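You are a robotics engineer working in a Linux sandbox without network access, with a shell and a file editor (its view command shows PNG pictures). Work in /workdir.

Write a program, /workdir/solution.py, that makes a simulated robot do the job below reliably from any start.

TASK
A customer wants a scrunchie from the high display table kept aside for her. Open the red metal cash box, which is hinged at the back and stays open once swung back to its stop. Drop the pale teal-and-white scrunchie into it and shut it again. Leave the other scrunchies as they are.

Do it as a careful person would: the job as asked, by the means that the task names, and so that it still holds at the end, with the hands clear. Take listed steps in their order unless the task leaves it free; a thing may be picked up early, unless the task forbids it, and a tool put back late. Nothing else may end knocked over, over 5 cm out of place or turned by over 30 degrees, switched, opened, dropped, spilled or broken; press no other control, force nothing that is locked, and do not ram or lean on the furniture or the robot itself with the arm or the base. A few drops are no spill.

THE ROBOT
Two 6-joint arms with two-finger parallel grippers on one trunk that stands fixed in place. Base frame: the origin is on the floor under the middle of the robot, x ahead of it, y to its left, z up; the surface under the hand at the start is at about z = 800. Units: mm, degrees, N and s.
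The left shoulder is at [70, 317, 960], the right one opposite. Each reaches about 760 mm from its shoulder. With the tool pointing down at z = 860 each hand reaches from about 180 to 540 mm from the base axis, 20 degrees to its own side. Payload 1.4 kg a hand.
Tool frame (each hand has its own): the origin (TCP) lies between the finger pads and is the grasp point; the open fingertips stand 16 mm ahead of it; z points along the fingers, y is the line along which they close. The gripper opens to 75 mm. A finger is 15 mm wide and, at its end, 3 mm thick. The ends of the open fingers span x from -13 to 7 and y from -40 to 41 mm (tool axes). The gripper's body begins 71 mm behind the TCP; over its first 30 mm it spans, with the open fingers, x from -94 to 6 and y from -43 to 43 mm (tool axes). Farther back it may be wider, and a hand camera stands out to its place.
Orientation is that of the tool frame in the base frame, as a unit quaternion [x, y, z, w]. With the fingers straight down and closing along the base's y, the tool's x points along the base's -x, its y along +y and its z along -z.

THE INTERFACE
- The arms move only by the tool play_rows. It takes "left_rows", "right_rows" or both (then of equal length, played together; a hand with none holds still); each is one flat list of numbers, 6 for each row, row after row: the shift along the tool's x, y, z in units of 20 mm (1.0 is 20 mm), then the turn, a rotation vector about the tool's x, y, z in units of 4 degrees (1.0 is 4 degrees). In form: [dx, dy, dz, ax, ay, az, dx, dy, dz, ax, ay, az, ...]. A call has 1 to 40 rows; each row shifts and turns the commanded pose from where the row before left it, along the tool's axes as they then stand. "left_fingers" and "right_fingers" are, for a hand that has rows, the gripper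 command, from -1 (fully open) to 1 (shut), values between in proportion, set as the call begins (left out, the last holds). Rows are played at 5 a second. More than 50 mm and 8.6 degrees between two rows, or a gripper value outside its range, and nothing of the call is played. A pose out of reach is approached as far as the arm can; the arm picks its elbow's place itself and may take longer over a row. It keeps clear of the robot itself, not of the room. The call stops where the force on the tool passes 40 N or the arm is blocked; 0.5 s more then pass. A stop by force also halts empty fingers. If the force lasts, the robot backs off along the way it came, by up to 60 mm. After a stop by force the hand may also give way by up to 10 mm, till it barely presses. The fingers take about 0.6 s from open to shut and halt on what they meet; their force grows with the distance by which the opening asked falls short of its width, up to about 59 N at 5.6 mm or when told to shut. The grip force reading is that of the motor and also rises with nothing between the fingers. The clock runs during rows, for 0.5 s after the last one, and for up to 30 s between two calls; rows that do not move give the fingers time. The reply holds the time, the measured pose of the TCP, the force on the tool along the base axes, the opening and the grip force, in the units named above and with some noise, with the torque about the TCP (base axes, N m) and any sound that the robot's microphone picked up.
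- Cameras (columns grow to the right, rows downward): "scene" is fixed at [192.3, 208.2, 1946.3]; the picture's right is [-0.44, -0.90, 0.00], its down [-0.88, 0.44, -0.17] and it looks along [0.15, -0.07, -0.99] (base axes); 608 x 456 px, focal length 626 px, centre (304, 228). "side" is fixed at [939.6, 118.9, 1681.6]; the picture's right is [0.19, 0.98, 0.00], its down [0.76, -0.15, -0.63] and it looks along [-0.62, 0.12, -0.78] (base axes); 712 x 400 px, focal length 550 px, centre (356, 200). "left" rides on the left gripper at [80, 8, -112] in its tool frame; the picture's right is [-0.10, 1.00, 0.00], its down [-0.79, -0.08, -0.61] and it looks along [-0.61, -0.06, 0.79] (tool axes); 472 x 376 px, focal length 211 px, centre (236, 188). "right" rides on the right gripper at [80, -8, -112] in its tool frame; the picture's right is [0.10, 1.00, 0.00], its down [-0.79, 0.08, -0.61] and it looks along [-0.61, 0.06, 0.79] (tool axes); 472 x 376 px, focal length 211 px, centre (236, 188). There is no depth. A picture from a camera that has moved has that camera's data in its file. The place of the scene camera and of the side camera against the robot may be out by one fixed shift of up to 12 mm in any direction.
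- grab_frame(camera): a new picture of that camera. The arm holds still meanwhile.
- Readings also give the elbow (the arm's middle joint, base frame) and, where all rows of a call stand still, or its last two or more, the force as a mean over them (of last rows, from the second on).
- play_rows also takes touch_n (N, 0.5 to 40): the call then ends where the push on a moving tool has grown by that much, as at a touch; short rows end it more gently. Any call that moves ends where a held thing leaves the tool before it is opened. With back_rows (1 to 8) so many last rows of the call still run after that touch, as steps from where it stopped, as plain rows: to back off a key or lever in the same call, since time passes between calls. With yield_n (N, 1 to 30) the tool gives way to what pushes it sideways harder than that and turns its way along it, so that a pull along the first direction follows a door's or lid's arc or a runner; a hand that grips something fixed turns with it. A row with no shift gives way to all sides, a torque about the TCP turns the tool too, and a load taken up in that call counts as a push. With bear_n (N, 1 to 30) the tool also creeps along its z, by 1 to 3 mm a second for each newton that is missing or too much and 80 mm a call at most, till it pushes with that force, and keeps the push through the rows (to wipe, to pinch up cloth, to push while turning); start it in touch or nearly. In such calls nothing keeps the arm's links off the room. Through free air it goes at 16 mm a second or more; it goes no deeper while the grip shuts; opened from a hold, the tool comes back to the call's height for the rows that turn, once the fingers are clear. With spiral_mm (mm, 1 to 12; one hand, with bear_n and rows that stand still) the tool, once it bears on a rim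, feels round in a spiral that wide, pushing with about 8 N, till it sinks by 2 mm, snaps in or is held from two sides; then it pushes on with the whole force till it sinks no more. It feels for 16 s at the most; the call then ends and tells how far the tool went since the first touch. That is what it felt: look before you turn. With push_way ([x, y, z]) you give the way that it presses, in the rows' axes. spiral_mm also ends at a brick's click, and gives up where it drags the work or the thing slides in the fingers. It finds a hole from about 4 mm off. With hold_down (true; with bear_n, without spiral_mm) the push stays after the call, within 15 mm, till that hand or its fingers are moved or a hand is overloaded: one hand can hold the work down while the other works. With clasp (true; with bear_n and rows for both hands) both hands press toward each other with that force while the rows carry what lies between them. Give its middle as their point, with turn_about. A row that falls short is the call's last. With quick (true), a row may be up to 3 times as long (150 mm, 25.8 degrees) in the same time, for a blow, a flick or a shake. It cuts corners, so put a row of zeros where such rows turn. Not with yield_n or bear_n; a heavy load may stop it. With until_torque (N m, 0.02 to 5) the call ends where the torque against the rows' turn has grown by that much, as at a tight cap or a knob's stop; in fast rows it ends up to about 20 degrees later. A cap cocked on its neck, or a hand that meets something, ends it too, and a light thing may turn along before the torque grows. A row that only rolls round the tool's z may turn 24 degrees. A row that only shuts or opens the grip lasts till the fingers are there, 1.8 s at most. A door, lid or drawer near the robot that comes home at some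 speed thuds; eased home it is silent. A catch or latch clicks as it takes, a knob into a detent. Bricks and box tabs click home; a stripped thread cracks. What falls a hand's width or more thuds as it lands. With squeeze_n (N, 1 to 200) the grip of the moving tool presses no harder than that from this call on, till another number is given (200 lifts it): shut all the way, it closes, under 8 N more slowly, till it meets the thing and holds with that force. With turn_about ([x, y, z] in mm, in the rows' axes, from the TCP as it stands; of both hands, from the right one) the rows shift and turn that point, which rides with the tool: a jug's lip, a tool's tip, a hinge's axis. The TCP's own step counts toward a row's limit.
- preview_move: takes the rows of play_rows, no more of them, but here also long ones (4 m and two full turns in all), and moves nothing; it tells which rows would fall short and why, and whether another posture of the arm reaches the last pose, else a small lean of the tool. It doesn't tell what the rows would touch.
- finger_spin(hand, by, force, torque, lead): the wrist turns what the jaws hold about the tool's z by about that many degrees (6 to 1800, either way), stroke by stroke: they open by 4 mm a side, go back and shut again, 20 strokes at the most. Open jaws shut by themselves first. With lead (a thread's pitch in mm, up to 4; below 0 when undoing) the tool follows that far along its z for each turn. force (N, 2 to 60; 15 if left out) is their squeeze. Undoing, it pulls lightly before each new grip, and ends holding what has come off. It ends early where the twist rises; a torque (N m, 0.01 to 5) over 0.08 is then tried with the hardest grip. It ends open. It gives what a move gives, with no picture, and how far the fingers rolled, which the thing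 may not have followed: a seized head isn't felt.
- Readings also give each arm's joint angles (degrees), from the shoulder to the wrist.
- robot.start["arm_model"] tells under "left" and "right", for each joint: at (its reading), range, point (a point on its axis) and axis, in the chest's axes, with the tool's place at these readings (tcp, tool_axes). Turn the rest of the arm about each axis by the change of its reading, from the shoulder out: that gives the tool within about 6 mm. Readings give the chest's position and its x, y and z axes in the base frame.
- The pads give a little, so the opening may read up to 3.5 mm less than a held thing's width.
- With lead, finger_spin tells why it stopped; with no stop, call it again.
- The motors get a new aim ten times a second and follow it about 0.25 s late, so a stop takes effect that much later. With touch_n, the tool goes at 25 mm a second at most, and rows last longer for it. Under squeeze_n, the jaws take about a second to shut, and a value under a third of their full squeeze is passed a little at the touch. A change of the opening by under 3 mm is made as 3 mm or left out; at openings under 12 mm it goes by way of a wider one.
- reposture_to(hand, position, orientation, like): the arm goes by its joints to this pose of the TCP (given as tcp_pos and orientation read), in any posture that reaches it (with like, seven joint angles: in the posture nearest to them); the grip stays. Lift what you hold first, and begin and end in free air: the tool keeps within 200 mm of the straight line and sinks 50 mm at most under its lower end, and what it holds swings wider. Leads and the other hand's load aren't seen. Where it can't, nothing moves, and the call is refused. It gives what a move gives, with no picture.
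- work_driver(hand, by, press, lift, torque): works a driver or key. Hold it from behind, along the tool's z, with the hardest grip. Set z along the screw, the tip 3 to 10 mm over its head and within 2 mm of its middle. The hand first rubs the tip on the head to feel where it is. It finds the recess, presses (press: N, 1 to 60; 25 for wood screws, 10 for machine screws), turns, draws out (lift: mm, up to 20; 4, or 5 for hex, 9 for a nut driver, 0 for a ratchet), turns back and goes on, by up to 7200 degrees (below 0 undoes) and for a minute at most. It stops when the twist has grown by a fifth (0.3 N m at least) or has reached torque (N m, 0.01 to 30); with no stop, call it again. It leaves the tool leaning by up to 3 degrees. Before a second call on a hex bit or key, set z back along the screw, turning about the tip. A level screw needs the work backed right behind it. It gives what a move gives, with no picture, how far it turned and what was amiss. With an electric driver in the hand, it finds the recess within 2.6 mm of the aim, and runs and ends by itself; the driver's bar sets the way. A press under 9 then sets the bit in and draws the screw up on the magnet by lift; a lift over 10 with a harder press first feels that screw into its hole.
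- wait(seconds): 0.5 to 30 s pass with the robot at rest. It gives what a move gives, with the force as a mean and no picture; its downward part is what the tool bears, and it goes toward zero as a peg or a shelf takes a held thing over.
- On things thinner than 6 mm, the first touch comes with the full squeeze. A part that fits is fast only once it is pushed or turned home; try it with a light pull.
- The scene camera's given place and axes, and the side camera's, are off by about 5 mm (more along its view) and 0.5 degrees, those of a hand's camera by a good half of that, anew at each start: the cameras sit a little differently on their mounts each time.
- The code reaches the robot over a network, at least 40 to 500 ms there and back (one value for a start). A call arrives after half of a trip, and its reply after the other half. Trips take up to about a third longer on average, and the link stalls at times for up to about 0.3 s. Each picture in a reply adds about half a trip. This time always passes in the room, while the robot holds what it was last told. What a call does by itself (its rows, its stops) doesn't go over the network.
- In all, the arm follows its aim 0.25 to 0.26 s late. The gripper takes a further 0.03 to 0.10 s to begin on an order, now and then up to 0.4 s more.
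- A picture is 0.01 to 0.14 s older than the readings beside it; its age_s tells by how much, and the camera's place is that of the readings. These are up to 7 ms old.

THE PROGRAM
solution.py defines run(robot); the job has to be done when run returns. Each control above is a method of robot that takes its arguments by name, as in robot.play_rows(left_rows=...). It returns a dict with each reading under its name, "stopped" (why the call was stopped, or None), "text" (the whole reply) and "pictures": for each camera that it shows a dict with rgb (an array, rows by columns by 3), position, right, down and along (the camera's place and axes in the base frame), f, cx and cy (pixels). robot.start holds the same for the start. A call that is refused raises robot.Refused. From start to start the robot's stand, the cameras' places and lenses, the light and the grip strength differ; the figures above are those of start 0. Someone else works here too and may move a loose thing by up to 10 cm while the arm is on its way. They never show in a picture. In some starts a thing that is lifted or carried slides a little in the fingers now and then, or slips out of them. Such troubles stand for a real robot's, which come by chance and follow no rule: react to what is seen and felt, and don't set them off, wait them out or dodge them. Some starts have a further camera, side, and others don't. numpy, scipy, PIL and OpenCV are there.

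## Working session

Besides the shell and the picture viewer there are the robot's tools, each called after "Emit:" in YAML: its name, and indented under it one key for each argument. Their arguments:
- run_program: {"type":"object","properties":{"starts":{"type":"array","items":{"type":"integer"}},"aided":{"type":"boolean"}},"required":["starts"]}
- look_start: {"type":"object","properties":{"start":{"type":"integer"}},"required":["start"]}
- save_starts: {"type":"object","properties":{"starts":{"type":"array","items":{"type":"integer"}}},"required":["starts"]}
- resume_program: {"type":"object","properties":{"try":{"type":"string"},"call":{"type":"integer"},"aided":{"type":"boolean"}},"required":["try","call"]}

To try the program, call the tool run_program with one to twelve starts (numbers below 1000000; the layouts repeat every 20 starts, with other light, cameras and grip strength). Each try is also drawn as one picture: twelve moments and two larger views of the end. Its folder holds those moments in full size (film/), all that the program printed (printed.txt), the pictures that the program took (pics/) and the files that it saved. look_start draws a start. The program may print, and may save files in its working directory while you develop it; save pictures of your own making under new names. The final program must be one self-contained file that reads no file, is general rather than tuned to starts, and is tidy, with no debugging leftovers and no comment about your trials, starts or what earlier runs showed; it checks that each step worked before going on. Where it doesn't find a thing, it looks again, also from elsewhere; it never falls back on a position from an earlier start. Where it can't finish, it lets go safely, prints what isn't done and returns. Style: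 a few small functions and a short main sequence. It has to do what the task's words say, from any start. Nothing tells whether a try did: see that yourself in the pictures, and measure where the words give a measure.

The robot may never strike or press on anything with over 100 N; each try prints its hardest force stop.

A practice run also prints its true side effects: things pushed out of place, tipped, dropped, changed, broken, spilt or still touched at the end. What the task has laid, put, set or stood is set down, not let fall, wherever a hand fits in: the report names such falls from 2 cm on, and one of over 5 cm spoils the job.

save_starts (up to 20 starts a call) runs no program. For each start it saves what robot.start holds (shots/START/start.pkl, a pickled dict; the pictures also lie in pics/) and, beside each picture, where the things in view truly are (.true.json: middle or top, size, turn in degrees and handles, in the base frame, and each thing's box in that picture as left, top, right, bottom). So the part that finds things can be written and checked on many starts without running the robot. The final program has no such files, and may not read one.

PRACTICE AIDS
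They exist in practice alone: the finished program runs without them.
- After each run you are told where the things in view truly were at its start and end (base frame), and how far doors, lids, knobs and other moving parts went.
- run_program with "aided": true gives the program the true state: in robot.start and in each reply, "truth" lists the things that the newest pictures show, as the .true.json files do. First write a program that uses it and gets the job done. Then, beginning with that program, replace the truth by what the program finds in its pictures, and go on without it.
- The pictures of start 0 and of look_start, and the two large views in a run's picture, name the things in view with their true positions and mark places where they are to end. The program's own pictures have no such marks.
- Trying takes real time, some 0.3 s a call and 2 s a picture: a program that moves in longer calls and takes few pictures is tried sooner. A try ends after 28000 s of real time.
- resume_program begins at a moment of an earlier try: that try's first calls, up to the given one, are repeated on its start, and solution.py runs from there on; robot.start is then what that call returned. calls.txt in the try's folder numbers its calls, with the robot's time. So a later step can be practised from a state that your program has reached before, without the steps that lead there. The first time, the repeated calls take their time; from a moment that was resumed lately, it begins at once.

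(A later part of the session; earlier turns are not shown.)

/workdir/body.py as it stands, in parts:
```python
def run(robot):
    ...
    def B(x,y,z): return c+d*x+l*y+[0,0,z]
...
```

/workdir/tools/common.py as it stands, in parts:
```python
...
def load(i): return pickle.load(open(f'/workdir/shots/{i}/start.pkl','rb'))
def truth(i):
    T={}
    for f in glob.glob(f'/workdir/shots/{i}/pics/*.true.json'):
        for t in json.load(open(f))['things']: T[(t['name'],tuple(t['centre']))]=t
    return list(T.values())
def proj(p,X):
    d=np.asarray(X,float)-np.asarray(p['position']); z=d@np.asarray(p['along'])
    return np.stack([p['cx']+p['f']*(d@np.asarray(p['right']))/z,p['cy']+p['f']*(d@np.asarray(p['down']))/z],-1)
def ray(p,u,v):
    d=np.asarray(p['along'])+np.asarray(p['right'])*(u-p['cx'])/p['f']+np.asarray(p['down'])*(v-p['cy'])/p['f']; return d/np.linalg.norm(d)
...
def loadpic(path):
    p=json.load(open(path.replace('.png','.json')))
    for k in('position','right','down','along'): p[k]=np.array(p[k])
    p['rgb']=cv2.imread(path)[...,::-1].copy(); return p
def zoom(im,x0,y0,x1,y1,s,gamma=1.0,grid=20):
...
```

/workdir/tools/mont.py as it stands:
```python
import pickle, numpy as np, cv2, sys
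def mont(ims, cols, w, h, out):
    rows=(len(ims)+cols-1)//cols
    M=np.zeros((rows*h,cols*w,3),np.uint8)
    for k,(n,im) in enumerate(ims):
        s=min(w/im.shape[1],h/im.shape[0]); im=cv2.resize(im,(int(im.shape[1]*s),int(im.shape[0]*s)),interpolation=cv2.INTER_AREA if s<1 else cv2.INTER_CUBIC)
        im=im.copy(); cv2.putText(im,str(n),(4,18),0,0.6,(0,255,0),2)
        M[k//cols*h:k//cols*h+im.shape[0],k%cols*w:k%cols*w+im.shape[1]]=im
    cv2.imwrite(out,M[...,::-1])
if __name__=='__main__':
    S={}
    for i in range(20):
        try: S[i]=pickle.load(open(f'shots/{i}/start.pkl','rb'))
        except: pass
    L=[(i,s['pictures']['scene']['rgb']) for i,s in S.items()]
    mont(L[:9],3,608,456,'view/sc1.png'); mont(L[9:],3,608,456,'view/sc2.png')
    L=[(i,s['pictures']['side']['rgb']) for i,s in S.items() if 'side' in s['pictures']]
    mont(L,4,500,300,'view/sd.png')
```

```bash
cd /workdir; python3 -c "
import pickle
L=pickle.load(open('runs/003_start4/log.pkl','rb'))
for r in L[1:]:
    if 'left_tcp_pos' in r:
        print([x for x in r['text'].split('\n') if not x.startswith(('right','chest','left_ft','left_m','left_w','left_f','left_el'))])
" | cut -c1-700 | head -8; cat runs/003_start4/calls.txt | cut -c1-200 | head
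```

```text
['time: 2.3', 'left_tcp_pos: [208.3, 471.8, 1046.7]', 'left_orientation: [-0.085, 0.993, 0.008, 0.083]', 'left_joint angles: [-46.8, -7.3, 0.0, 95.1, 84.4, 84.3, -36.6]', "left joints allow a turn about the tool's z of: [80.0, -170.0]"]
['time: 4.5', 'left_tcp_pos: [355.8, 306.8, 1033.7]', 'left_orientation: [-0.015, 1.0, -0.002, 0.02]', 'left_joint angles: [-1.5, 14.2, 0.0, 75.9, 87.6, 89.7, 0.2]', 'left hand out of reach, approached as far as the arm can: row 8 (row 8: joint 4 at its end (1 is at the shoulder); short by 19.0 mm and 1.0 degrees)', "left joints allow a turn about the tool's z of: [120.0, -120.0]"]
['time: 6.1', 'left_tcp_pos: [389.5, 304.0, 988.0]', 'left_orientation: [-0.016, 1.0, -0.003, 0.023]', 'left_joint angles: [-1.0, 20.3, 0.0, 78.4, 78.8, 89.6, 0.8]', "left joints allow a turn about the tool's z of: [120.0, -120.0]"]
['time: 8.4', 'left_tcp_pos: [296.1, 282.8, 942.1]', 'left_orientation: [0.068, 0.97, -0.01, 0.232]', 'left_joint angles: [4.1, -23.1, 0.0, 132.9, 43.3, 89.0, -3.6]', "left joints allow a turn about the tool's z of: [120.0, -130.0]"]
['time: 12.8', 'left_tcp_pos: [276.2, 277.0, 952.1]', 'left_orientation: [0.704, 0.612, 0.239, 0.271]', 'left_joint angles: [27.5, -52.1, 0.0, 153.9, 37.6, 103.2, -75.4]', "left joints allow a turn about the tool's z of: [40.0, -80.0]"]
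['time: 14.2', 'left_tcp_pos: [273.9, 293.4, 901.7]', 'left_orientation: [0.685, 0.592, 0.281, 0.319]', 'left_joint angles: [22.0, -65.9, 0.0, 172.4, 24.1, 100.8, -81.3]', 'left hand out of reach, approached as far as the arm can: row 3 (row 3: joint 3 at its end (1 is at the shoulder); short by 10.0 mm and 2.0 degrees)', "left joints allow a turn about the tool's z of: [0.0, -100.0]"]
['time: 15.3', 'left_tcp_pos: [274.4, 292.8, 901.0]', 'left_orientation: [0.685, 0.591, 0.281, 0.32]', 'left_joint angles: [22.1, -65.4, 0.0, 172.6, 23.3, 100.9, -81.3]', "left hand out of reach, approached as far as the arm can: row 1 (row 1: the arm would meet the robot's body; short by 13.0 mm and 5.0 degrees)", "left joints allow a turn about the tool's z of: [0.0, -200.0]"]
['time: 16.9', 'left_tcp_pos: [287.4, 277.9, 900.0]', 'left_orientation: [0.731, 0.531, 0.249, 0.349]', 'left_joint angles: [14.1, -61.8, 0.0, 172.9, 18.4, 86.6, -92.4]', "left joints allow a turn about the tool's z of: [0.0, -230.0]"]
1 2.3 s play_rows
2 4.5 s play_rows
3 4.6 s grab_frame
4 6.1 s play_rows
5 6.3 s grab_frame
6 8.4 s play_rows
7 8.5 s grab_frame
8 12.8 s play_rows
9 12.9 s grab_frame
10 14.2 s play_rows
```

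```bash
cd /workdir/tools;  python3 -c "
from common import *
from mont import mont
L=[(f.split('/')[-1],(255*(cv2.imread(f)[...,::-1]/255.)**0.75).astype(np.uint8)) for f in sorted(glob.glob('../runs/003_start4/pics/*left.png'))]
mont(L[1:],4,472,376,'../view/a.png')
"
```

```text
(no output)
```

View /workdir/view/a.png

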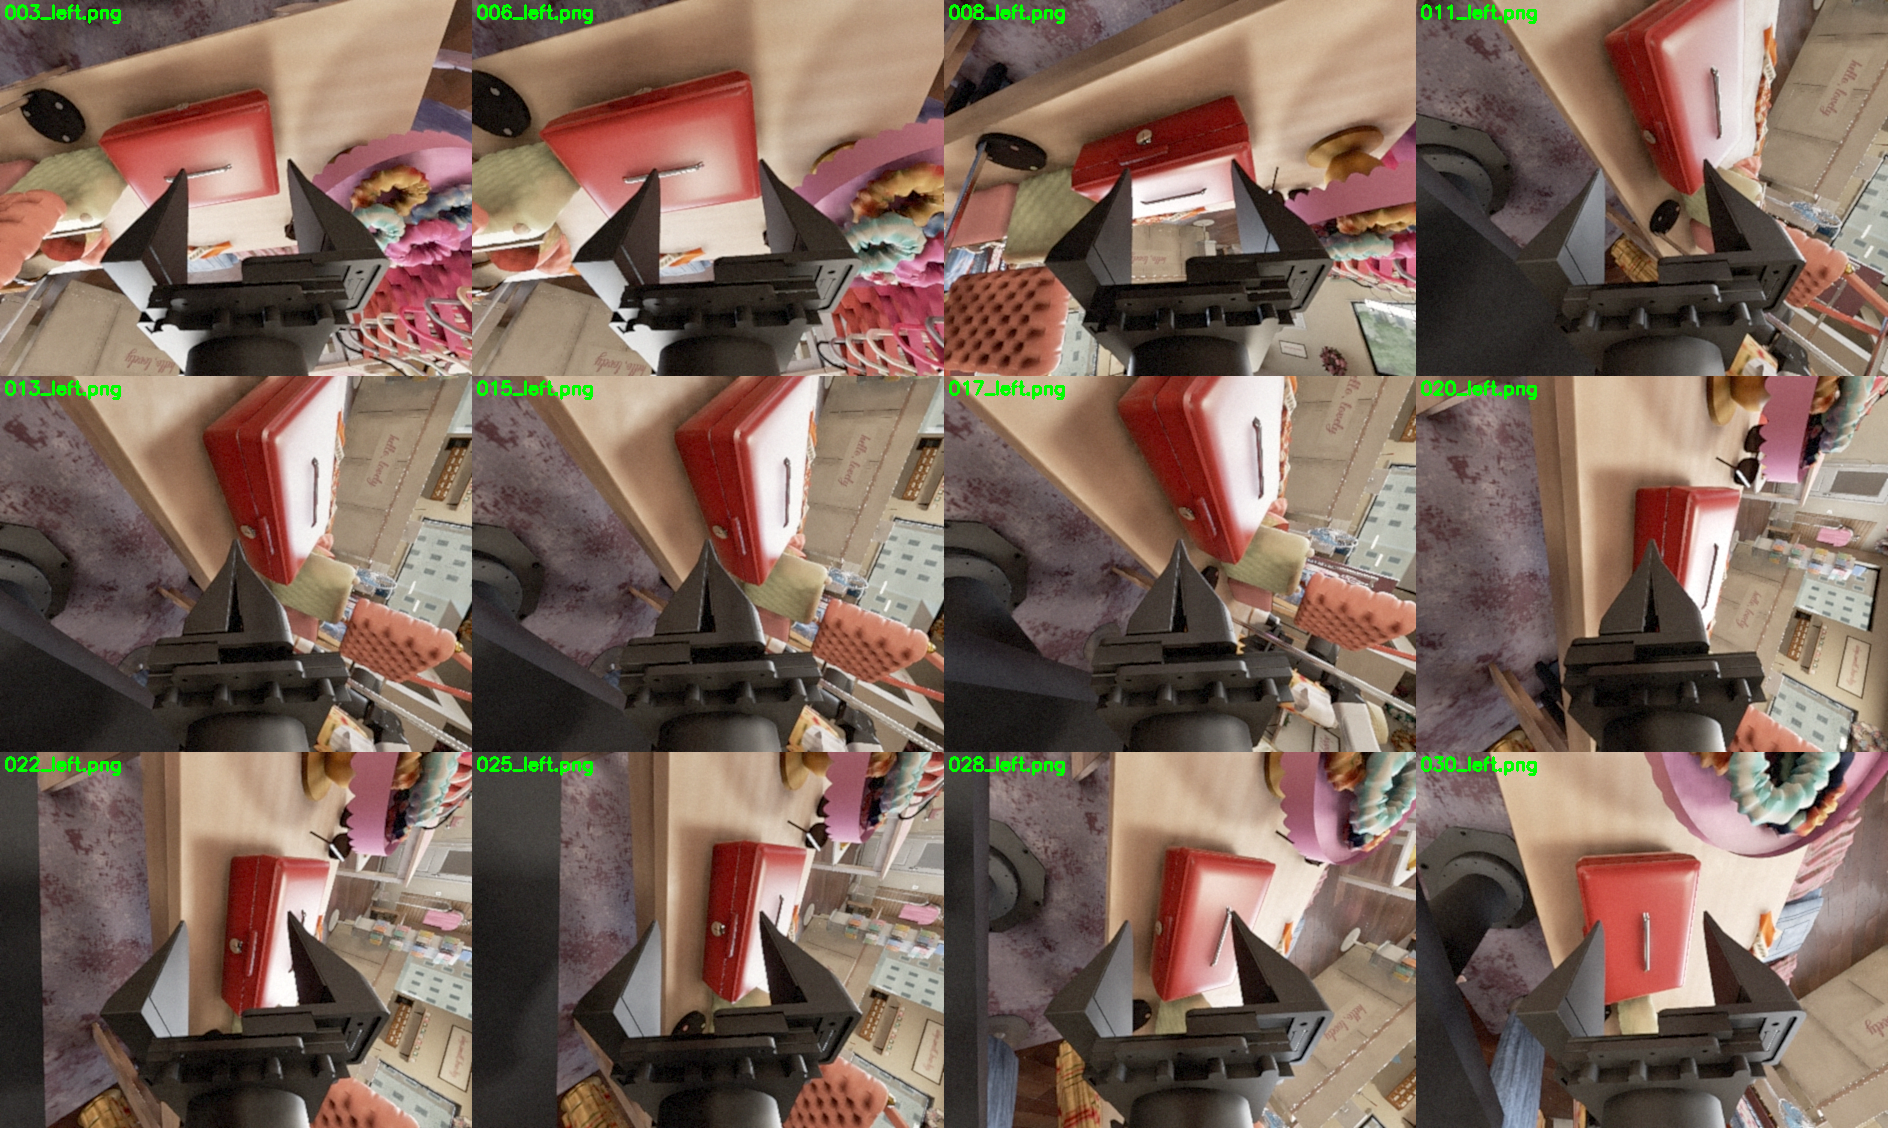

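```bash
cd /workdir/tools; cat > shape.py <<'E'
from common import *
from scipy.optimize import least_squares
from scipy.spatial.transform import Rotation as Rot
from scipy.spatial import ConvexHull
from scipy.ndimage import map_coordinates, gaussian_filter1d
np.set_printoptions(precision=2,suppress=True,linewidth=200)
S0=dict(d0=75,w0=119,c0=4,d1=80,w1=125,c1=4,z2=76,d2=78,w2=122,c2=4,z3=86,d3=66,w3=110,c3=4,off=1)
def ring(d,w,c,z): return [(sx*(d-a),sy*(w-b),z) for sx in(1,-1) for sy in(1,-1) for a,b in((0,c),(c,0))]
def verts(s): return np.array(ring(s['d0'],s['w0'],s['c0'],0)+ring(s['d1'],s['w1'],s['c1'],53)+ring(s['d2'],s['w2'],s['c2'],s['z2'])+ring(s['d3'],s['w3'],s['c3'],s['z3']))+[s['off'],0,0]
def adj(p,x):
    q=dict(p); R=Rot.from_rotvec(np.radians(x[3:])).as_matrix()
    q['position']=p['position']+x[:3]
    for k in('right','down','along'): q[k]=R@p[k]
    return q
def magenta(rgb):
    L=np.log(rgb.astype(np.float32)+12); return L[...,0]-L[...,1]-np.abs(L[...,1]-L[...,2])*1.0
def gmask(p,w):
    m=np.zeros(p['rgb'].shape[:2],np.uint8)
    if p['rgb'].shape[1]==472:
        if w>40:
            for P in ([(168,158),(186,158),(190,300),(60,300),(60,265),(140,205)],[(278,150),(296,150),(318,178),(410,265),(410,300),(294,300)]): cv2.fillPoly(m,[np.array(P)],1)
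        else: cv2.fillPoly(m,[np.array([(222,152),(240,152),(310,250),(310,300),(155,300),(155,250)])],1)
        m[258:]=1
    return m
def search(p,X,rad,feat,mask):
    uv=proj(p,X)-0.5; h=ConvexHull(uv).vertices; out=[]
    for a,b in zip(h,np.roll(h,-1)):
        e=uv[b]-uv[a]; L=np.linalg.norm(e)
        if L<4: continue
        n=np.array([e[1],-e[0]])/L
        for t in (np.arange(int(L/4))+.5)/int(L/4):
            c=proj(p,X[a]*(1-t)+X[b]*t)-.5
            s=np.arange(-rad-3,rad+3.1,0.5); P=c+s[:,None]*n
            if P.min()<1 or P[:,0].max()>feat.shape[1]-2 or P[:,1].max()>feat.shape[0]-2: continue
            if mask[P[:,1].astype(int),P[:,0].astype(int)].any(): continue
            T=np.array([-n[1],n[0]])
            col=np.mean([np.stack([map_coordinates(p['rgb'][...,k].astype(np.float32) if 0 else p['f32'][k],(P+T*o).T[::-1],order=1) for k in range(3)],1) for o in(-1.5,-.5,.5,1.5)],0)
            f=np.clip(magenta(col),0,0.7); g=f[:-12]-f[12:]+f[2:-10]-f[10:-2]; i=np.argmax(g)+6
            if g[i-6]<0.3: continue
            ci,co=col[i-6:i-3].mean(0),col[i+4:i+7].mean(0); v=ci-co
            al=np.clip((col[i-4:i+5]-co)@v/(v@v),0,1); pos=s[i-4]-.25+al.sum()*.5
            out.append((a,b,t,*n,*(c+pos*n)))
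    return np.array(out)
def resid(p,X,m):
    a,b,t=m[:,0].astype(int),m[:,1].astype(int),m[:,2:3]
    return ((proj(p,X[a]*(1-t)+X[b]*t)-.5-m[:,5:7])*m[:,3:5]).sum(1)
Rb=Rot.from_euler('z',11,degrees=True).as_matrix()
def world(s,c): return verts(s)@Rb.T+c
def fit(it,s,rads=(16,12,8,5,3,3)):
    X=world(s,it['c'])
    for rad in rads:
        m=search(adj(it['p'],it['x']),X,rad,it['feat'],it['mask']); it['m']=m
        it['x']=least_squares(lambda x:np.r_[resid(adj(it['p'],x),X,m),x/it['sig']],it['x'],loss='soft_l1' if rad>6 else 'cauchy',f_scale=max(.5,rad/6)).x
def item(name,p,c,w,hand):
    p['f32']=[p['rgb'][...,k].astype(np.float32) for k in range(3)]
    return dict(name=name,p=p,c=np.array(c,float),x=np.zeros(6),feat=magenta(p['rgb']),mask=gmask(p,w),sig=np.array([8,8,8,4,4,4.]) if hand else np.array([8,8,8,.5,.5,.5]))
def draw(it,s,z=2):
    q=adj(it['p'],it['x']); im=cv2.resize(it['p']['rgb'],None,fx=z,fy=z,interpolation=cv2.INTER_CUBIC); im=(255*(im/255.)**.7).astype(np.uint8)
    X=world(s,it['c']); uv=proj(q,X)*z-.5; o=[0,1,3,2,6,7,5,4]
    o=[0,1,5,4,6,7,3,2]
    for r in range(4): cv2.polylines(im,[np.int32(uv[r*8:r*8+8][o]*16)],True,(0,255,255),1,cv2.LINE_AA,4)
    for u in it['m'][:,5:7]: cv2.circle(im,tuple(np.int32((u+.5)*z)),1,(0,255,0),-1)
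    return im
if __name__=='__main__':
    items=[]
    for run in('002_start12','003_start4'):
        for f in sorted(glob.glob(f'../runs/{run}/pics/*left.png'))[1:]:
            n=run[:3]+f[-13:-9]; items.append(item(n,loadpic(f),[457,243,800],0 if n in('002/019','003/013','003/015','003/017','003/020') else 75,True))
    for i in (0,2,3,5,6,7,9,11,12,13,14,17,18):
        st=load(i); c=[t for t in truth(i) if t['name']=='cash box'][0]['centre'][:2]+[800]
        for cam in('scene','side'): items.append(item(f'{i}{cam}',st['pictures'][cam],c,0,False))
    s=dict(S0); K=list(s)
    for rnd in range(3):
        for it in items: fit(it,s,(16,12,8,5,3,3) if rnd==0 else (4,3))
        def res(x):
            ss=dict(zip(K,x)); r=[(x[:len(K)]-np.array(list(S0.values())))/10,[(ss['w1']-125)*20]]
            for k,it in enumerate(items):
                e=x[len(K)+6*k:][:6]; r+=[resid(adj(it['p'],e),world(ss,it['c']),it['m']),e/it['sig']]
            return np.concatenate(r)
        x=least_squares(res,np.r_[[s[k] for k in K],np.ravel([it['x'] for it in items])],loss='cauchy',f_scale=.5,max_nfev=12,x_scale='jac').x
        s=dict(zip(K,x)); print({k:round(float(v),1) for k,v in s.items()})
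        for k,it in enumerate(items): it['x']=x[len(K)+6*k:][:6]
    for it in items:
        r=resid(adj(it['p'],it['x']),world(s,it['c']),it['m']); print(it['name'],it['x'],len(r),round(np.median(abs(r)),2),round(np.mean(abs(r)<1),2))
    pickle.dump((s,items),open('../view/shape.pkl','wb'))
    from mont import mont
    mont([(it['name'],draw(it,s)[:560,150:850]) for it in [items[k] for k in(0,2,3,5,9,12)]],3,660,528,'../view/a.png')
E
time python3 shape.py
```

```text
{'d0': 75.5, 'w0': 117.9, 'c0': 2.9, 'd1': 82.0, 'w1': 125.0, 'c1': 3.5, 'z2': 78.1, 'd2': 79.8, 'w2': 122.2, 'c2': 3.7, 'z3': 81.2, 'd3': 75.5, 'w3': 117.0, 'c3': 9.8, 'off': 1.6}
{'d0': 75.9, 'w0': 117.8, 'c0': 3.0, 'd1': 83.2, 'w1': 125.0, 'c1': 4.4, 'z2': 77.7, 'd2': 80.6, 'w2': 122.7, 'c2': 5.0, 'z3': 80.0, 'd3': 77.3, 'w3': 115.7, 'c3': 5.4, 'off': 2.2}
{'d0': 75.7, 'w0': 117.4, 'c0': 2.7, 'd1': 83.3, 'w1': 125.0, 'c1': 4.5, 'z2': 77.4, 'd2': 81.0, 'w2': 122.9, 'c2': 5.4, 'z3': 78.2, 'd3': 80.8, 'w3': 109.8, 'c3': 4.1, 'off': 2.1}
002/006 [ 0.38  2.43 -1.94 -2.05 -1.53  1.31] 110 0.29 0.77
002/008 [ 0.38  1.8  -3.08 -2.11 -1.31  1.46] 103 0.29 0.99
002/010 [ 0.28  4.34 -3.13 -2.53 -1.23  1.22] 87 0.19 0.99
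002/013 [ 1.89  2.39 -4.13 -2.71 -0.8   0.58] 99 0.14 0.94
002/015 [ 13.   -30.73   7.64   1.84   3.07   3.65] 99 0.21 0.86
002/019 [10.44  0.44 18.74 -1.74  4.79  1.52] 65 0.12 0.91
002/024 [-6.37 -3.36 -9.8  -2.07 -3.73  2.02] 111 0.29 0.82
003/003 [-5.94 -4.8   7.76  0.31 -0.55  2.37] 93 0.36 0.82
003/006 [-6.53 -1.14  5.24 -0.13 -0.89  2.05] 113 0.27 0.87
003/008 [-39.16  -8.66 -46.33   1.7  -12.05   2.14] 83 0.21 0.87
003/011 [ 22.07   1.2  -26.52  -0.5    1.09   1.9 ] 70 0.39 0.74
003/013 [ 0.49  7.78 -1.45 -1.65 -0.59  0.66] 53 0.21 0.83
003/015 [ 9.59 13.48  0.81 -2.96  1.51 -0.15] 53 0.16 0.89
003/017 [ 6.44 11.8   9.68 -2.19  2.44  0.64] 70 0.33 0.86
003/020 [-35.23  -2.59  -0.08  -0.2   -5.03   1.62] 41 0.13 0.95
003/022 [-9.98  2.33  0.78 -0.81 -1.54  1.54] 65 0.12 0.98
003/025 [-10.25   2.58   0.92  -1.14  -1.52   1.44] 76 0.17 0.92
003/028 [-9.99  0.79  7.23 -0.48 -1.05  1.87] 76 0.34 0.88
003/030 [-28.46   7.63  -2.41  -1.26  -4.72   3.97] 80 0.59 0.69
0scene [-4.32  0.26  2.06 -0.05  0.05 -0.14] 110 0.64 0.59
0side [-0.14 -2.27  0.66 -0.27 -0.08  0.03] 106 0.11 0.91
2scene [-1.02 88.36 -9.91 -4.49  0.16 -0.02] 105 0.36 0.81
2side [-0.88 -0.24  0.7  -0.1   0.22 -0.04] 103 0.17 0.95
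3scene [-11.54  -0.45  14.25  -0.12   0.13   0.11] 107 0.18 0.93
3side [-4.48  0.82  2.17  0.33 -0.02 -0.1 ] 79 0.17 0.96
5scene [ 2.19  0.61  0.15  0.07 -0.1   0.28] 80 0.44 0.68
5side [-0.51  0.79  9.35 -0.1  -0.   -0.08] 101 0.29 0.79
6scene [ 0.13  2.4   6.5   0.35 -0.07 -0.06] 92 0.09 0.88
6side [ 1.54  4.52 -1.94  0.09 -0.   -0.02] 107 0.11 0.97
7scene [12.78  0.07 -0.25 -0.17 -0.12 -0.16] 110 0.29 0.88
7side [-93.51  18.25  -0.71  -0.05  -4.18   0.02] 70 0.53 0.74
9scene [-76.41  -0.57 -14.41  -0.04  -4.03  -0.33] 109 0.18 0.88
9side [ 0.75  0.31  7.38 -0.34 -0.02 -0.13] 75 0.19 0.88
11scene [-0.05 -0.44  9.33 -0.32 -0.43 -0.19] 105 0.18 0.84
11side [ 0.28 -0.01 24.95  0.62 -0.97 -0.12] 77 0.19 0.82
12scene [ 0.4  -0.17 -8.   -0.21 -0.46  0.43] 106 0.27 0.87
12side [ -0.12  -2.14 -11.9   -0.27  -0.45   0.04] 87 0.3 0.77
13scene [-8.92 -0.42 19.19 -0.17  0.03 -0.9 ] 103 0.49 0.74
13side [-0.86  1.83  9.73  0.09  0.09 -0.08] 104 0.19 0.94
14scene [-62.52   1.87  -9.41   0.39  -3.23   0.21] 104 0.2 0.89
14side [ 7.61 10.71 11.96  0.08 -0.15  0.1 ] 95 0.18 0.82
17scene [ 1.27 19.85 -8.64  0.01 -0.28  0.33] 111 0.24 0.87
17side [ 2.78  6.29  0.92  0.47 -0.09 -0.05] 107 0.09 0.97
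18scene [-2.4   2.93 -0.03  0.05  0.1   0.02] 105 0.29 0.78
18side [-1.37  1.78 14.45  0.06 -0.33 -0.45] 73 0.16 0.92
real	3m21.170s
user	3m32.412s
sys	0m2.926s
```

View /workdir/view/a.png

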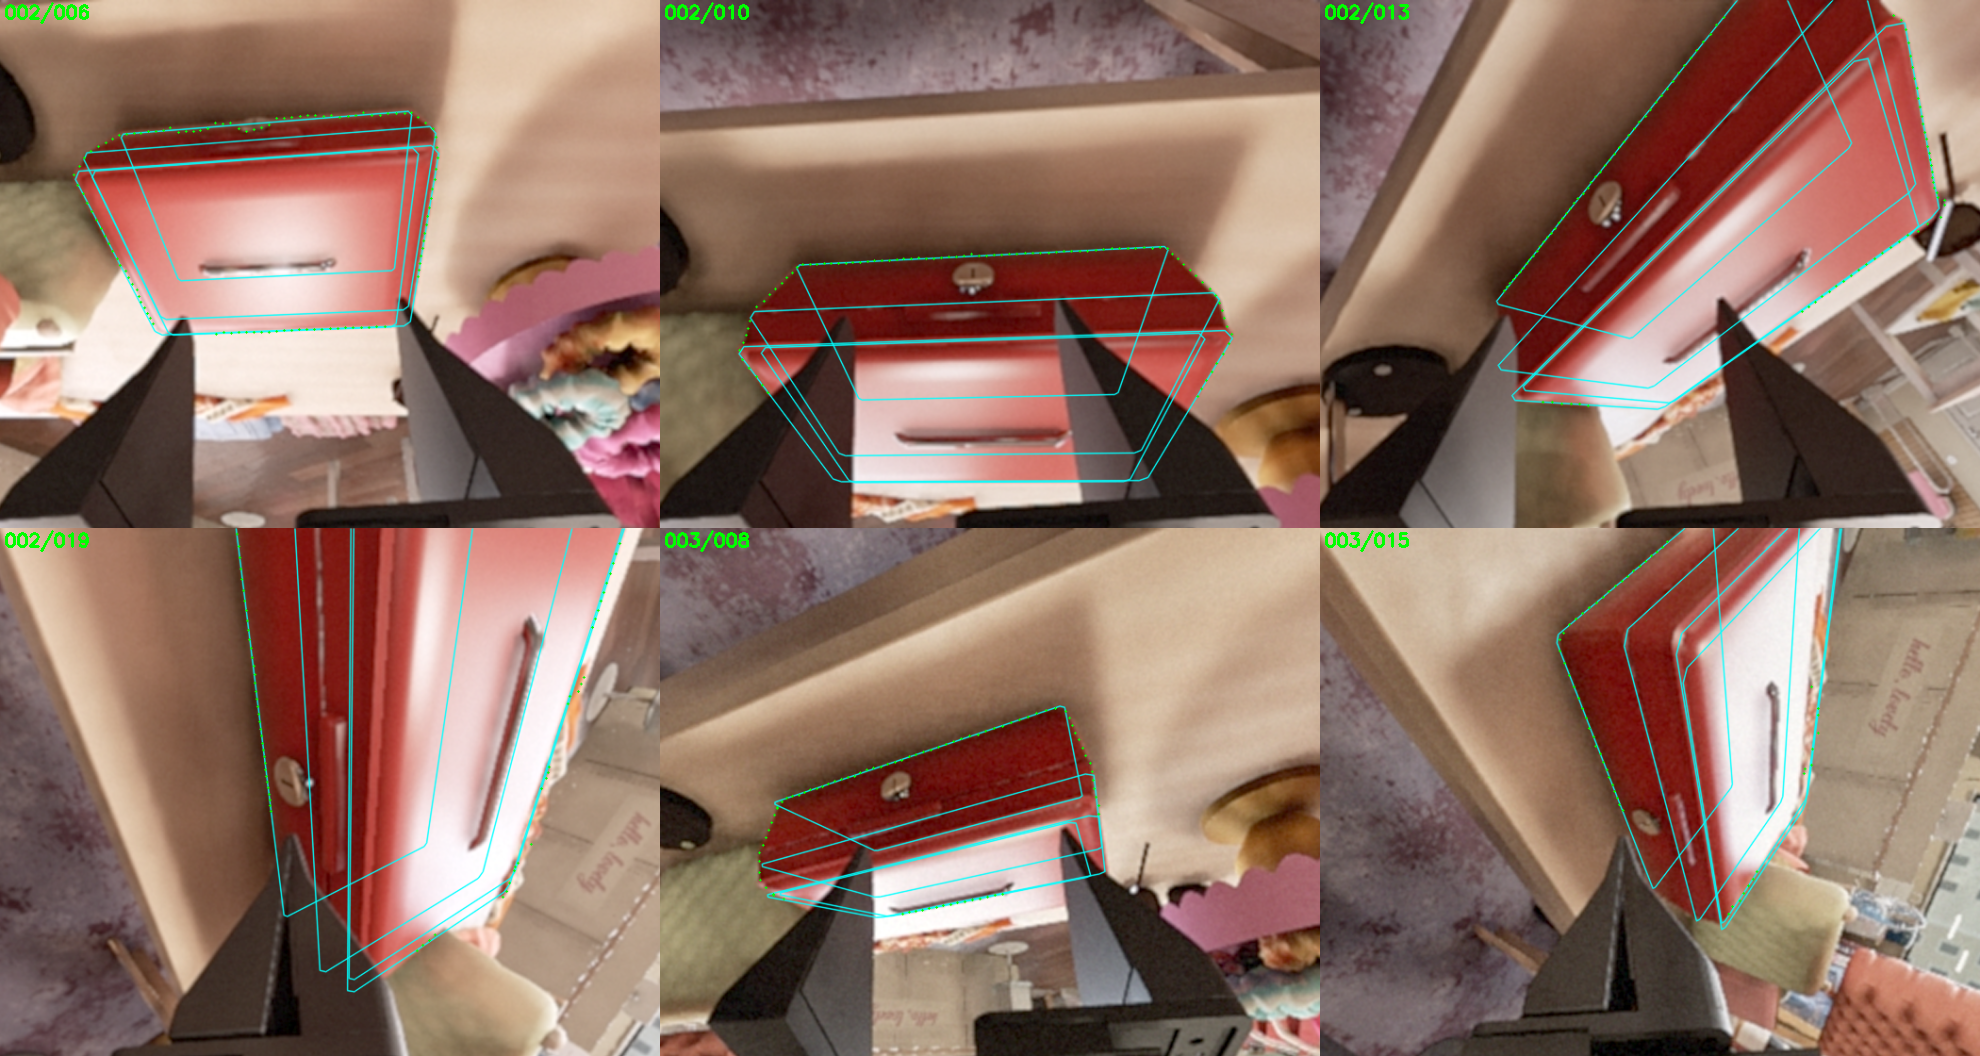

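```bash
cd /workdir/tools; cat > shape2.py <<'E'
from common import *
from shape import adj, gmask, ring
from scipy.optimize import least_squares
from scipy.spatial.transform import Rotation as Rot
from scipy.spatial import ConvexHull
np.set_printoptions(precision=2,suppress=True,linewidth=200)
S0=dict(d0=75.7,w0=117.5,c0=3,d1=83,w1=125,c1=4.5,z2=77.4,d2=81,w2=123,c2=5,z3=84,d3=70,w3=112,c3=4,dk=-85,zk=32)
def verts(s): return np.array(ring(s['d0'],s['w0'],s['c0'],0)+ring(s['d1'],s['w1'],s['c1'],53)+ring(s['d2'],s['w2'],s['c2'],s['z2'])+ring(s['d3'],s['w3'],s['c3'],s['z3'])+[(s['dk'],0,s['zk'])])
def redness(rgb):
    L=np.log(rgb+12.); return L[...,0]-L[...,1]-np.abs(L[...,1]-L[...,2])
def profiles(img,c,n,s):
    T=n[:,::-1]*[-1,1]
    P=c[:,None]+s[None,:,None]*n[:,None]
    return np.mean([cv2.remap(img,(P+T[:,None]*o).astype(np.float32),None,cv2.INTER_LINEAR,borderValue=np.nan) for o in(-1.5,-.5,.5,1.5)],0)
def search(p,X,rad,mask,Rb):
    uv=proj(p,X)-0.5; h=ConvexHull(uv[:32]).vertices; E=[(a,b,0) for a,b in zip(h,np.roll(h,-1))]
    if p['rgb'].shape[1]==472:
        hs={frozenset(e[:2]) for e in E}
        for a,b,lo in((20,22,12),(17,21,9)):
            nn=np.cross(X[b]-X[a],X[lo]-X[a]); nn*=np.sign(nn@(X[a]-X[:32].mean(0))); v=p['position']-(X[a]+X[b])/2
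            if nn@v/np.linalg.norm(nn)/np.linalg.norm(v)>0.12 and frozenset((a,b)) not in hs:
                e=uv[b]-uv[a]; 
                if np.array([e[1],-e[0]])@(uv[lo]-uv[a])>0: a,b=b,a
                E.append((a,b,1))
    rows=[]
    for a,b,k in E:
        e=uv[b]-uv[a]; L=np.linalg.norm(e); N=int(min(L,600)/4)
        rows+=[(a,b,(i+.5)/N,e[1]/L,-e[0]/L,k) for i in range(N)]
    m=np.array(rows); a,b,t,n=m[:,0].astype(int),m[:,1].astype(int),m[:,2:3],m[:,3:5]
    c=proj(p,X[a]*(1-t)+X[b]*t)-.5; s=np.arange(-rad-3,rad+3.1,.5)
    img=p['rgb'].astype(np.float32); img[mask>0]=np.nan
    col=profiles(img,c,n,s); col[(c.min(1)<rad+4)|(c[:,0]>img.shape[1]-rad-5)]=np.nan
    ok=np.isfinite(col).all((1,2)); m,c,n,col=m[ok],c[ok],n[ok],col[ok]
    f=np.clip(redness(col),0,.7); f=np.where(m[:,5:6]>0,-np.log(col[...,0]+12),f)
    g=np.where(m[:,5:6]>0,2*(f[:,4:-8]-f[:,8:-4]),f[:,:-12]-f[:,12:]+f[:,2:-10]-f[:,10:-2])
    i=g.argmax(1); ok=g.max(1)>.3
    W=col[np.arange(len(m))[:,None],i[:,None]+np.arange(13)]
    inner=m[:,5]>0
    ci=np.where(inner[:,None],W[:,1:4].mean(1),W[:,:3].mean(1)); co=np.where(inner[:,None],W[:,9:11].mean(1),W[:,10:].mean(1)); v=ci-co
    al=np.clip(((W[:,2:11]-co[:,None])*v[:,None]).sum(2)/((v*v).sum(1)[:,None]+1e-6),0,1)
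    pos=s[i+2]-.25+al.sum(1)*.5
    out=np.c_[m[:,:5],c+pos[:,None]*n][ok]
    if p['rgb'].shape[1]==472:
        u=uv[32]; z=(X[32]-p['position'])@p['along']; r=p['f']*11/z
        v=p['position']-X[32]; cosv=-(v@Rb[:,0])/np.linalg.norm(v)
        R=int(r*1.6+rad); x0,y0=int(u[0])-R,int(u[1])-R
        if cosv>.45 and x0>0 and y0>0 and not mask[int(u[1]),int(u[0])]:
            sub=p['rgb'][y0:y0+2*R,x0:x0+2*R].astype(float); gm=(redness(sub)<.45)&(mask[y0:y0+2*R,x0:x0+2*R]==0)
            N,lab,st,ce=cv2.connectedComponentsWithStats(gm.astype(np.uint8))
            cand=[k for k in range(1,N) if .35<st[k,4]/(np.pi*r*r)<1.3 and st[k,0]>0 and st[k,1]>0 and st[k,0]+st[k,2]<2*R and st[k,1]+st[k,3]<2*R]
            if cand:
                e=ce[cand[0]]+[x0,y0]; out=np.r_[out,[[32,32,0,1,0,*e],[32,32,0,0,1,*e]]*3]
    return out
def resid(p,X,m):
    a,b,t=m[:,0].astype(int),m[:,1].astype(int),m[:,2:3]
    return ((proj(p,X[a]*(1-t)+X[b]*t)-.5-m[:,5:7])*m[:,3:5]).sum(1)
def rob(r,c): return np.sign(r)*c*np.sqrt(np.log1p((r/c)**2))
Rb=Rot.from_euler('z',11,degrees=True).as_matrix()
def world(s,c): return verts(s)@Rb.T+c
def fit(it,s,rads):
    X=world(s,it['c'])
    for rad in rads:
        m=search(adj(it['p'],it['x']),X,rad,it['mask'],Rb); it['m']=m
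        it['x']=least_squares(lambda x:np.r_[rob(resid(adj(it['p'],x),X,m),max(.6,rad/4))/max(1,rad/4),x/it['sig']],it['x']).x
def item(name,p,c,w,hand):
    return dict(name=name,p=p,c=np.array(c,float),x=np.zeros(6),mask=gmask(p,w),sig=np.array([6,6,6,2.5,2.5,2.5]) if hand else np.array([8,8,8,.5,.5,.5]))
def draw(it,s,z=2):
    q=adj(it['p'],it['x']); im=cv2.resize(it['p']['rgb'],None,fx=z,fy=z,interpolation=cv2.INTER_CUBIC); im=(255*(im/255.)**.7).astype(np.uint8)
    X=world(s,it['c']); uv=proj(q,X)*z-.5; o=[0,1,5,4,6,7,3,2]
    for r in range(4): cv2.polylines(im,[np.int32(uv[r*8:r*8+8][o]*16)],True,(0,255,255),1,cv2.LINE_AA,4)
    for u in it['m'][:,5:7]: cv2.circle(im,tuple(np.int32((u+.5)*z)),1,(0,255,0),-1)
    return im
if __name__=='__main__':
    items=[]
    for run in('002_start12','003_start4'):
        for f in sorted(glob.glob(f'../runs/{run}/pics/*left.png'))[1:]:
            n=run[:3]+f[-13:-9]; items.append(item(n,loadpic(f),[457,243,800],0 if n in('002/019','003/013','003/015','003/017','003/020') else 75,True))
    for i in (0,2,3,6,13,17,18):
        st=load(i); c=[t for t in truth(i) if t['name']=='cash box'][0]['centre'][:2]+[800]
        for cam in('scene','side'): items.append(item(f'{i}{cam}',st['pictures'][cam],c,0,False))
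    s=dict(S0); K=list(s)
    for rnd in range(4):
        for it in items: fit(it,s,(16,12,10,8,5,3,3) if rnd==0 else (4,3))
        def one(x,e,it): return np.r_[resid(adj(it['p'],e),world(dict(zip(K,x)),it['c']),it['m'])]
        for gn in range(4):
            x=np.array([s[k] for k in K]); sg=np.array([.01 if k=='w1' else 4 for k in K]); H=np.diag(1/sg**2); g=(x-np.array(list(S0.values())))/sg**2; keep=[]
            for it in items:
                e=it['x']; r=one(x,e,it); w=1/(1+(r/.6)**2)
                A=np.array([(one(x+.01*u,e,it)-r)/.01 for u in np.eye(len(K))]).T; B=np.array([(one(x,e+.01*u,it)-r)/.01 for u in np.eye(6)]).T
                Hb=np.linalg.inv(B.T*w@B+np.diag(1/it['sig']**2)); gb=B.T@(w*r)+e/it['sig']**2; C=A.T*w@B
                H+=A.T*w@A-C@Hb@C.T; g+=A.T@(w*r)-C@Hb@gb; keep.append((Hb,gb,C))
            dx=-np.linalg.solve(H,g); s=dict(zip(K,x+dx))
            for it,(Hb,gb,C) in zip(items,keep): it['x']=it['x']-Hb@(gb+C.T@dx)
        print({k:round(float(v),1) for k,v in s.items()})
    for it in items:
        r=resid(adj(it['p'],it['x']),world(s,it['c']),it['m']); print(it['name'],it['x'],len(r),round(np.median(abs(r)),2),round(np.mean(abs(r)<1),2),(it['m'][:,0]==32).any())
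    pickle.dump((s,items),open('../view/shape.pkl','wb'))
    from mont import mont
    mont([(it['name'],draw(it,s)[:560,150:850]) for it in [items[k] for k in(2,4,5,9,12,15)]],3,660,528,'../view/a.png')
E
time python3 shape2.py
```

```text
{'d0': 75.9, 'w0': 116.3, 'c0': 2.0, 'd1': 83.2, 'w1': 125.0, 'c1': 5.4, 'z2': 75.8, 'd2': 81.8, 'w2': 123.0, 'c2': 7.5, 'z3': 81.2, 'd3': 72.7, 'w3': 110.2, 'c3': 4.2, 'dk': -84.6, 'zk': 32.5}
{'d0': 75.9, 'w0': 115.9, 'c0': 1.4, 'd1': 83.3, 'w1': 125.0, 'c1': 5.3, 'z2': 75.8, 'd2': 81.8, 'w2': 122.9, 'c2': 6.4, 'z3': 81.1, 'd3': 73.2, 'w3': 110.8, 'c3': 3.9, 'dk': -84.8, 'zk': 32.8}
{'d0': 75.8, 'w0': 115.9, 'c0': 1.6, 'd1': 83.3, 'w1': 125.0, 'c1': 5.4, 'z2': 75.8, 'd2': 81.8, 'w2': 122.9, 'c2': 6.2, 'z3': 81.1, 'd3': 73.5, 'w3': 110.9, 'c3': 3.5, 'dk': -84.8, 'zk': 32.8}
{'d0': 75.7, 'w0': 115.8, 'c0': 1.3, 'd1': 83.2, 'w1': 125.0, 'c1': 5.4, 'z2': 76.0, 'd2': 81.8, 'w2': 122.9, 'c2': 6.0, 'z3': 81.4, 'd3': 73.4, 'w3': 110.4, 'c3': 4.0, 'dk': -85.0, 'zk': 33.2}
002/006 [-0.1   2.18 -2.74 -2.04 -1.39  1.29] 153 0.14 0.86 False
002/008 [ 0.11  0.53 -3.73 -2.   -1.06  1.63] 157 0.15 0.98 False
002/010 [-0.48  4.04 -3.9  -2.56 -1.09  1.26] 134 0.14 0.98 True
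002/013 [ 0.23  1.13 -4.55 -2.62 -0.82  0.64] 161 0.13 0.95 True
002/015 [10.32  2.22 -9.87 -3.96  0.94 -0.43] 169 0.22 0.93 True
002/019 [ 1.08 -2.84 -5.44 -2.13 -0.6   0.63] 103 0.13 0.92 True
002/024 [-6.96 -2.24 -9.04 -2.04 -3.22  1.98] 106 0.31 0.82 False
003/003 [-4.33 -2.67  7.27  0.04 -0.1   2.11] 133 0.25 0.85 False
003/006 [-4.97 -2.31  6.51  0.05 -0.19  2.07] 163 0.34 0.87 False
003/008 [-7.74  0.83  3.65 -0.91 -0.04  1.69] 104 0.15 0.91 True
003/011 [ 26.21  -2.19 -12.56  -0.62   3.96   2.62] 118 0.27 0.76 False
003/013 [-1.12  8.55  1.17 -2.27 -0.08  0.51] 101 0.09 0.96 True
003/015 [-0.67  8.65  1.27 -2.32  0.04  0.53] 104 0.1 0.93 True
003/017 [ 2.8  -3.64  0.73 -1.66  0.47  1.22] 108 0.17 0.93 False
003/020 [-2.06  1.96  3.04 -1.33  0.18  1.84] 51 0.2 0.9 False
003/022 [-11.4    1.29   2.94  -0.87  -1.18   1.66] 107 0.13 0.97 True
003/025 [-11.09   0.67   2.19  -1.04  -1.25   1.65] 117 0.13 0.95 True
003/028 [-8.63  0.45  8.36 -0.4  -0.46  1.79] 120 0.21 0.86 False
003/030 [-1.87 -1.14 11.16  0.88 -1.58  1.82] 99 0.3 0.86 False
0scene [-6.71 -0.38 -0.05 -0.09  0.43 -0.25] 113 0.22 0.87 False
0side [-2.17 -2.98 -0.61 -0.25 -0.05  0.04] 107 0.11 0.91 False
2scene [-6.34  3.77  4.78 -0.08  0.18  0.51] 106 0.43 0.77 False
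2side [-3.25 -0.98 -0.6  -0.08  0.24 -0.02] 105 0.16 0.96 False
3scene [-7.73 -0.63 12.72 -0.1   0.38  0.04] 111 0.25 0.93 False
3side [-7.1   1.44 -0.35  0.24  0.03 -0.11] 77 0.2 0.97 False
6scene [-1.14  3.31  6.    0.29 -0.05 -0.09] 95 0.11 0.87 False
6side [-0.48  2.62 -3.3   0.16  0.03 -0.06] 108 0.12 0.98 False
13scene [-9.45 -1.19 15.74 -0.35  0.02 -0.44] 106 0.46 0.66 False
13side [-1.21  1.8   6.81  0.05  0.24 -0.08] 106 0.18 0.95 False
17scene [ 2.18  8.98 -7.45  0.56 -0.14  0.33] 112 0.26 0.86 False
17side [ 0.31  6.04 -0.74  0.45 -0.07 -0.07] 109 0.1 0.98 False
18scene [-2.39  2.45 -0.76  0.08  0.18 -0.03] 109 0.29 0.79 False
18side [-2.73  3.95  6.64 -0.19  0.09 -0.22] 81 0.2 0.83 False
real	0m11.658s
user	0m11.459s
sys	0m0.252s
```

View /workdir/view/a.png

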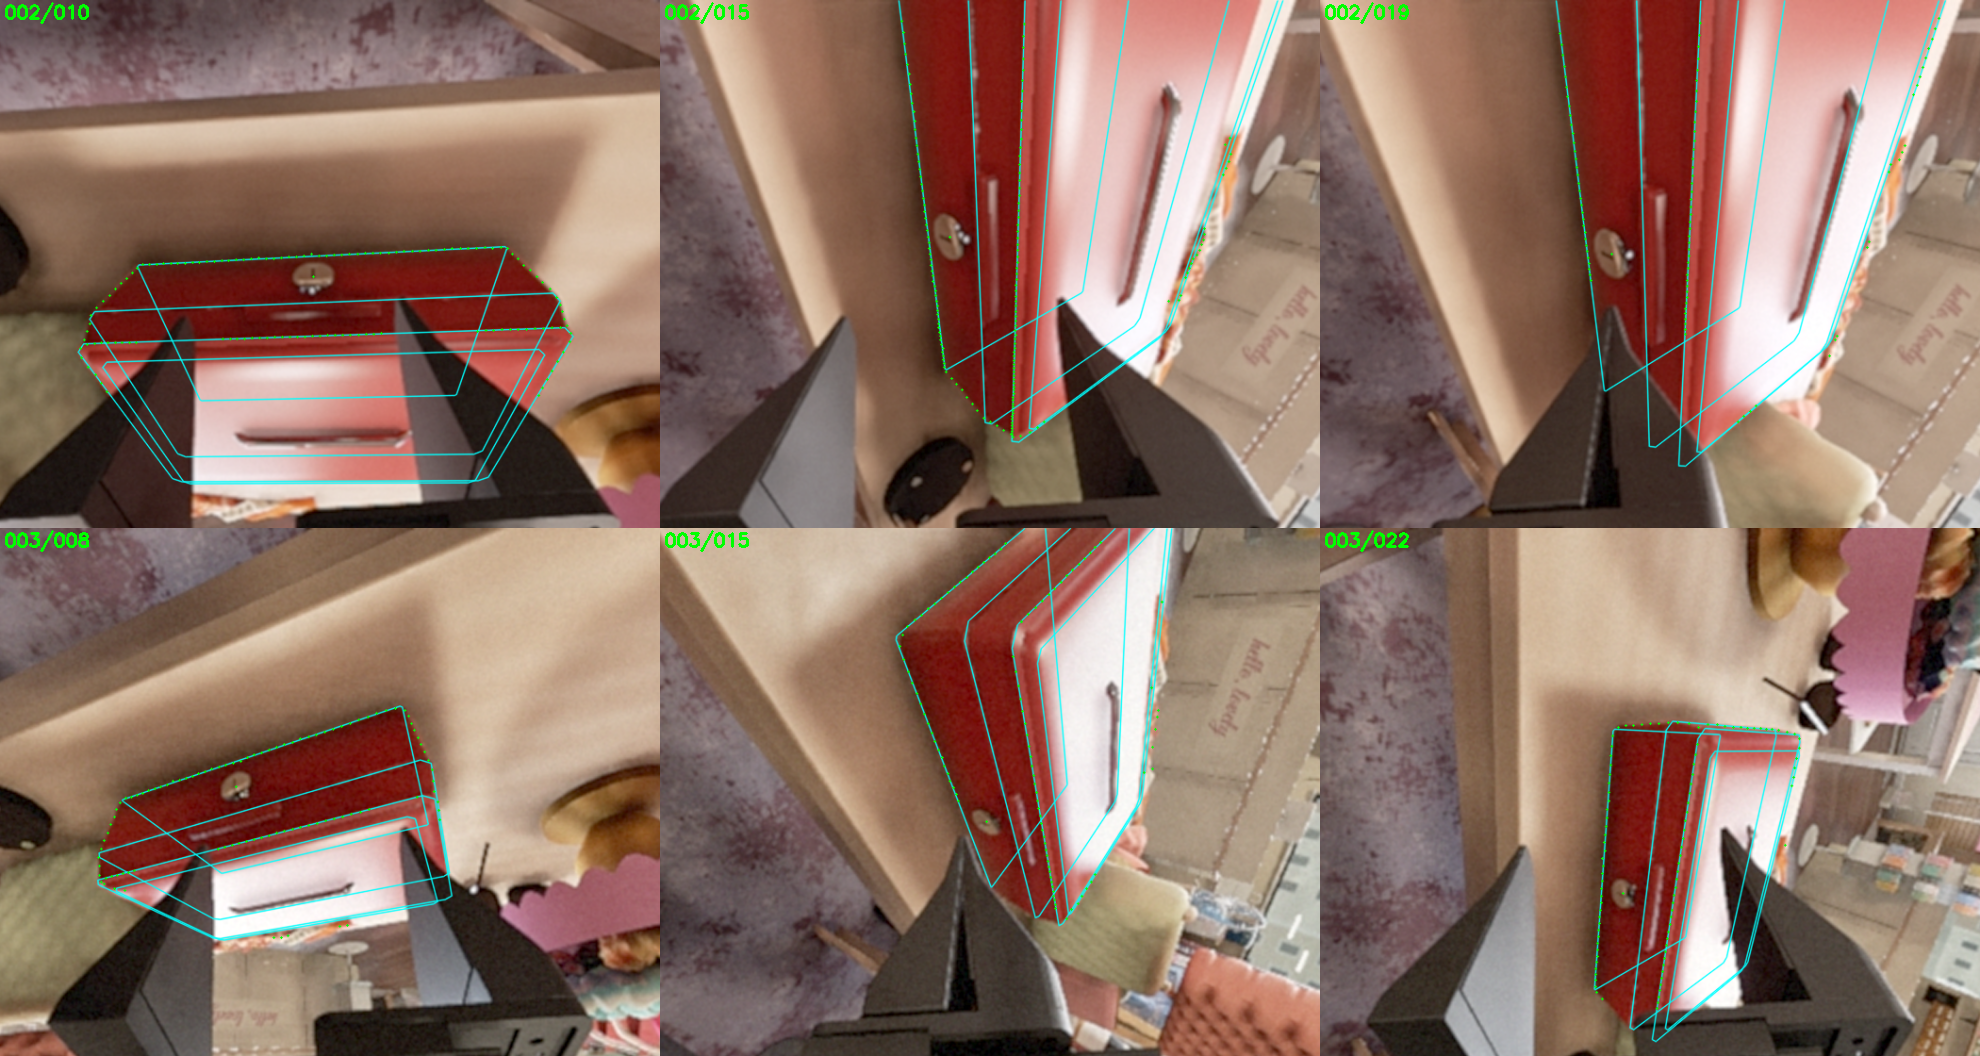

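```bash
cd /workdir/tools; cat > g.py <<'E'
from common import *
from shape import adj
from shape2 import Rb
from scipy.spatial.transform import Rotation as Rot
np.set_printoptions(precision=1,suppress=True,linewidth=200)
s=load(12); p=s['pictures']['left']; R=Rot.from_quat(s['left_orientation']).as_matrix(); t=np.array(s['left_tcp_pos'])
cam=dict(p); cam['position']=R.T@(p['position']-t)
for k in('right','down','along'): cam[k]=R.T@p[k]
print(cam['position'],cam['along']*100,cam['f'])
for y,pts in((-37.5,[(173,167),(177.5,176),(178,185),(177,230),(177,270),(160,196),(150,215),(127,254),(138,270)]),(37.5,[(286.5,158),(284,163),(285,175),(291,220),(298,265),(300,186),(313,212),(328,241),(322,262)])):
    for u,v in pts:
        r=ray(cam,u+.5,v+.5); print(y,(u,v),cam['position']+r*(y-cam['position'][1])/r[1])
S,items=pickle.load(open('../view/shape.pkl','rb')); I={i['name']:adj(i['p'],i['x']) for i in items}
def tri(obs):
    A=np.zeros((3,3));b=np.zeros(3)
    for p,(u,v) in obs:
        r=ray(p,u+.5,v+.5);M=np.eye(3)-np.outer(r,r);A+=M;b+=M@p['position']
    return np.linalg.solve(A,b)
c=np.array([457,243,800])
for n,o in {'Lb+':{'002/010':(276.5,158.5),'002/019':(245.1,100),'002/013':(259.2,95)},'Lb-':{'002/010':(204,161),'002/019':(246.7,181.8)},'Lt+':{'002/010':(276.5,164.5),'002/019':(252.9,101.8),'002/013':(263.3,100)},'H+':{'002/010':(292.5,228.8),'002/019':(356.2,46.2),'002/013':(332.8,132.5)},'H-':{'002/010':(200,230),'002/019':(323.3,170),'002/013':(257.8,191.1)}}.items():
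    print(n,Rb.T@(tri([(I[k],uv) for k,uv in o.items()])-c))
from mont import mont
L=[]
for i in range(20):
    if i==15: continue
    s=load(i); L.append((f"{i} f{s['pictures']['left']['f']}",zoom(s['pictures']['left']['rgb'],150,140,330,240,2.5,.6,0)))
mont(L,4,450,250,'../view/a.png')
E
python3 g.py
```

```text
[  80.3    7.6 -111.5] [-61.  -6.  79.] 210.9
-37.5 (173, 167) [ 14.9 -37.5  -1.3]
-37.5 (177.5, 176) [  6.5 -37.5   1.2]
-37.5 (178, 185) [  2.1 -37.5  -2.7]
-37.5 (177, 230) [-14.6 -37.5 -26.1]
-37.5 (177, 270) [-29.1 -37.5 -43.8]
-37.5 (160, 196) [ 15.2 -37.5 -29.2]
-37.5 (150, 215) [ 16.3 -37.5 -43.9]
-37.5 (127, 254) [ 19.3 -37.5 -66.4]
-37.5 (138, 270) [  9.  -37.5 -66.4]
37.5 (286.5, 158) [-1.6 37.5 25.5]
37.5 (284, 163) [-10.9  37.5  33.6]
37.5 (285, 175) [-18.3  37.5  27.5]
37.5 (291, 220) [-39.2  37.5  -1.7]
37.5 (298, 265) [-54.6  37.5 -29.4]
37.5 (300, 186) [  2.7  37.5 -14.3]
37.5 (313, 212) [  5.8  37.5 -38.9]
37.5 (328, 241) [  8.7  37.5 -58.2]
37.5 (322, 262) [ -6.5  37.5 -57.9]
Lb+ [-89.9  33.8  60.3]
Lb- [-89.3 -34.6  58.9]
Lt+ [-87.9  33.5  65.7]
H+ [-4.6 55.  84.8]
H- [ -2.1 -53.2  82.8]
```

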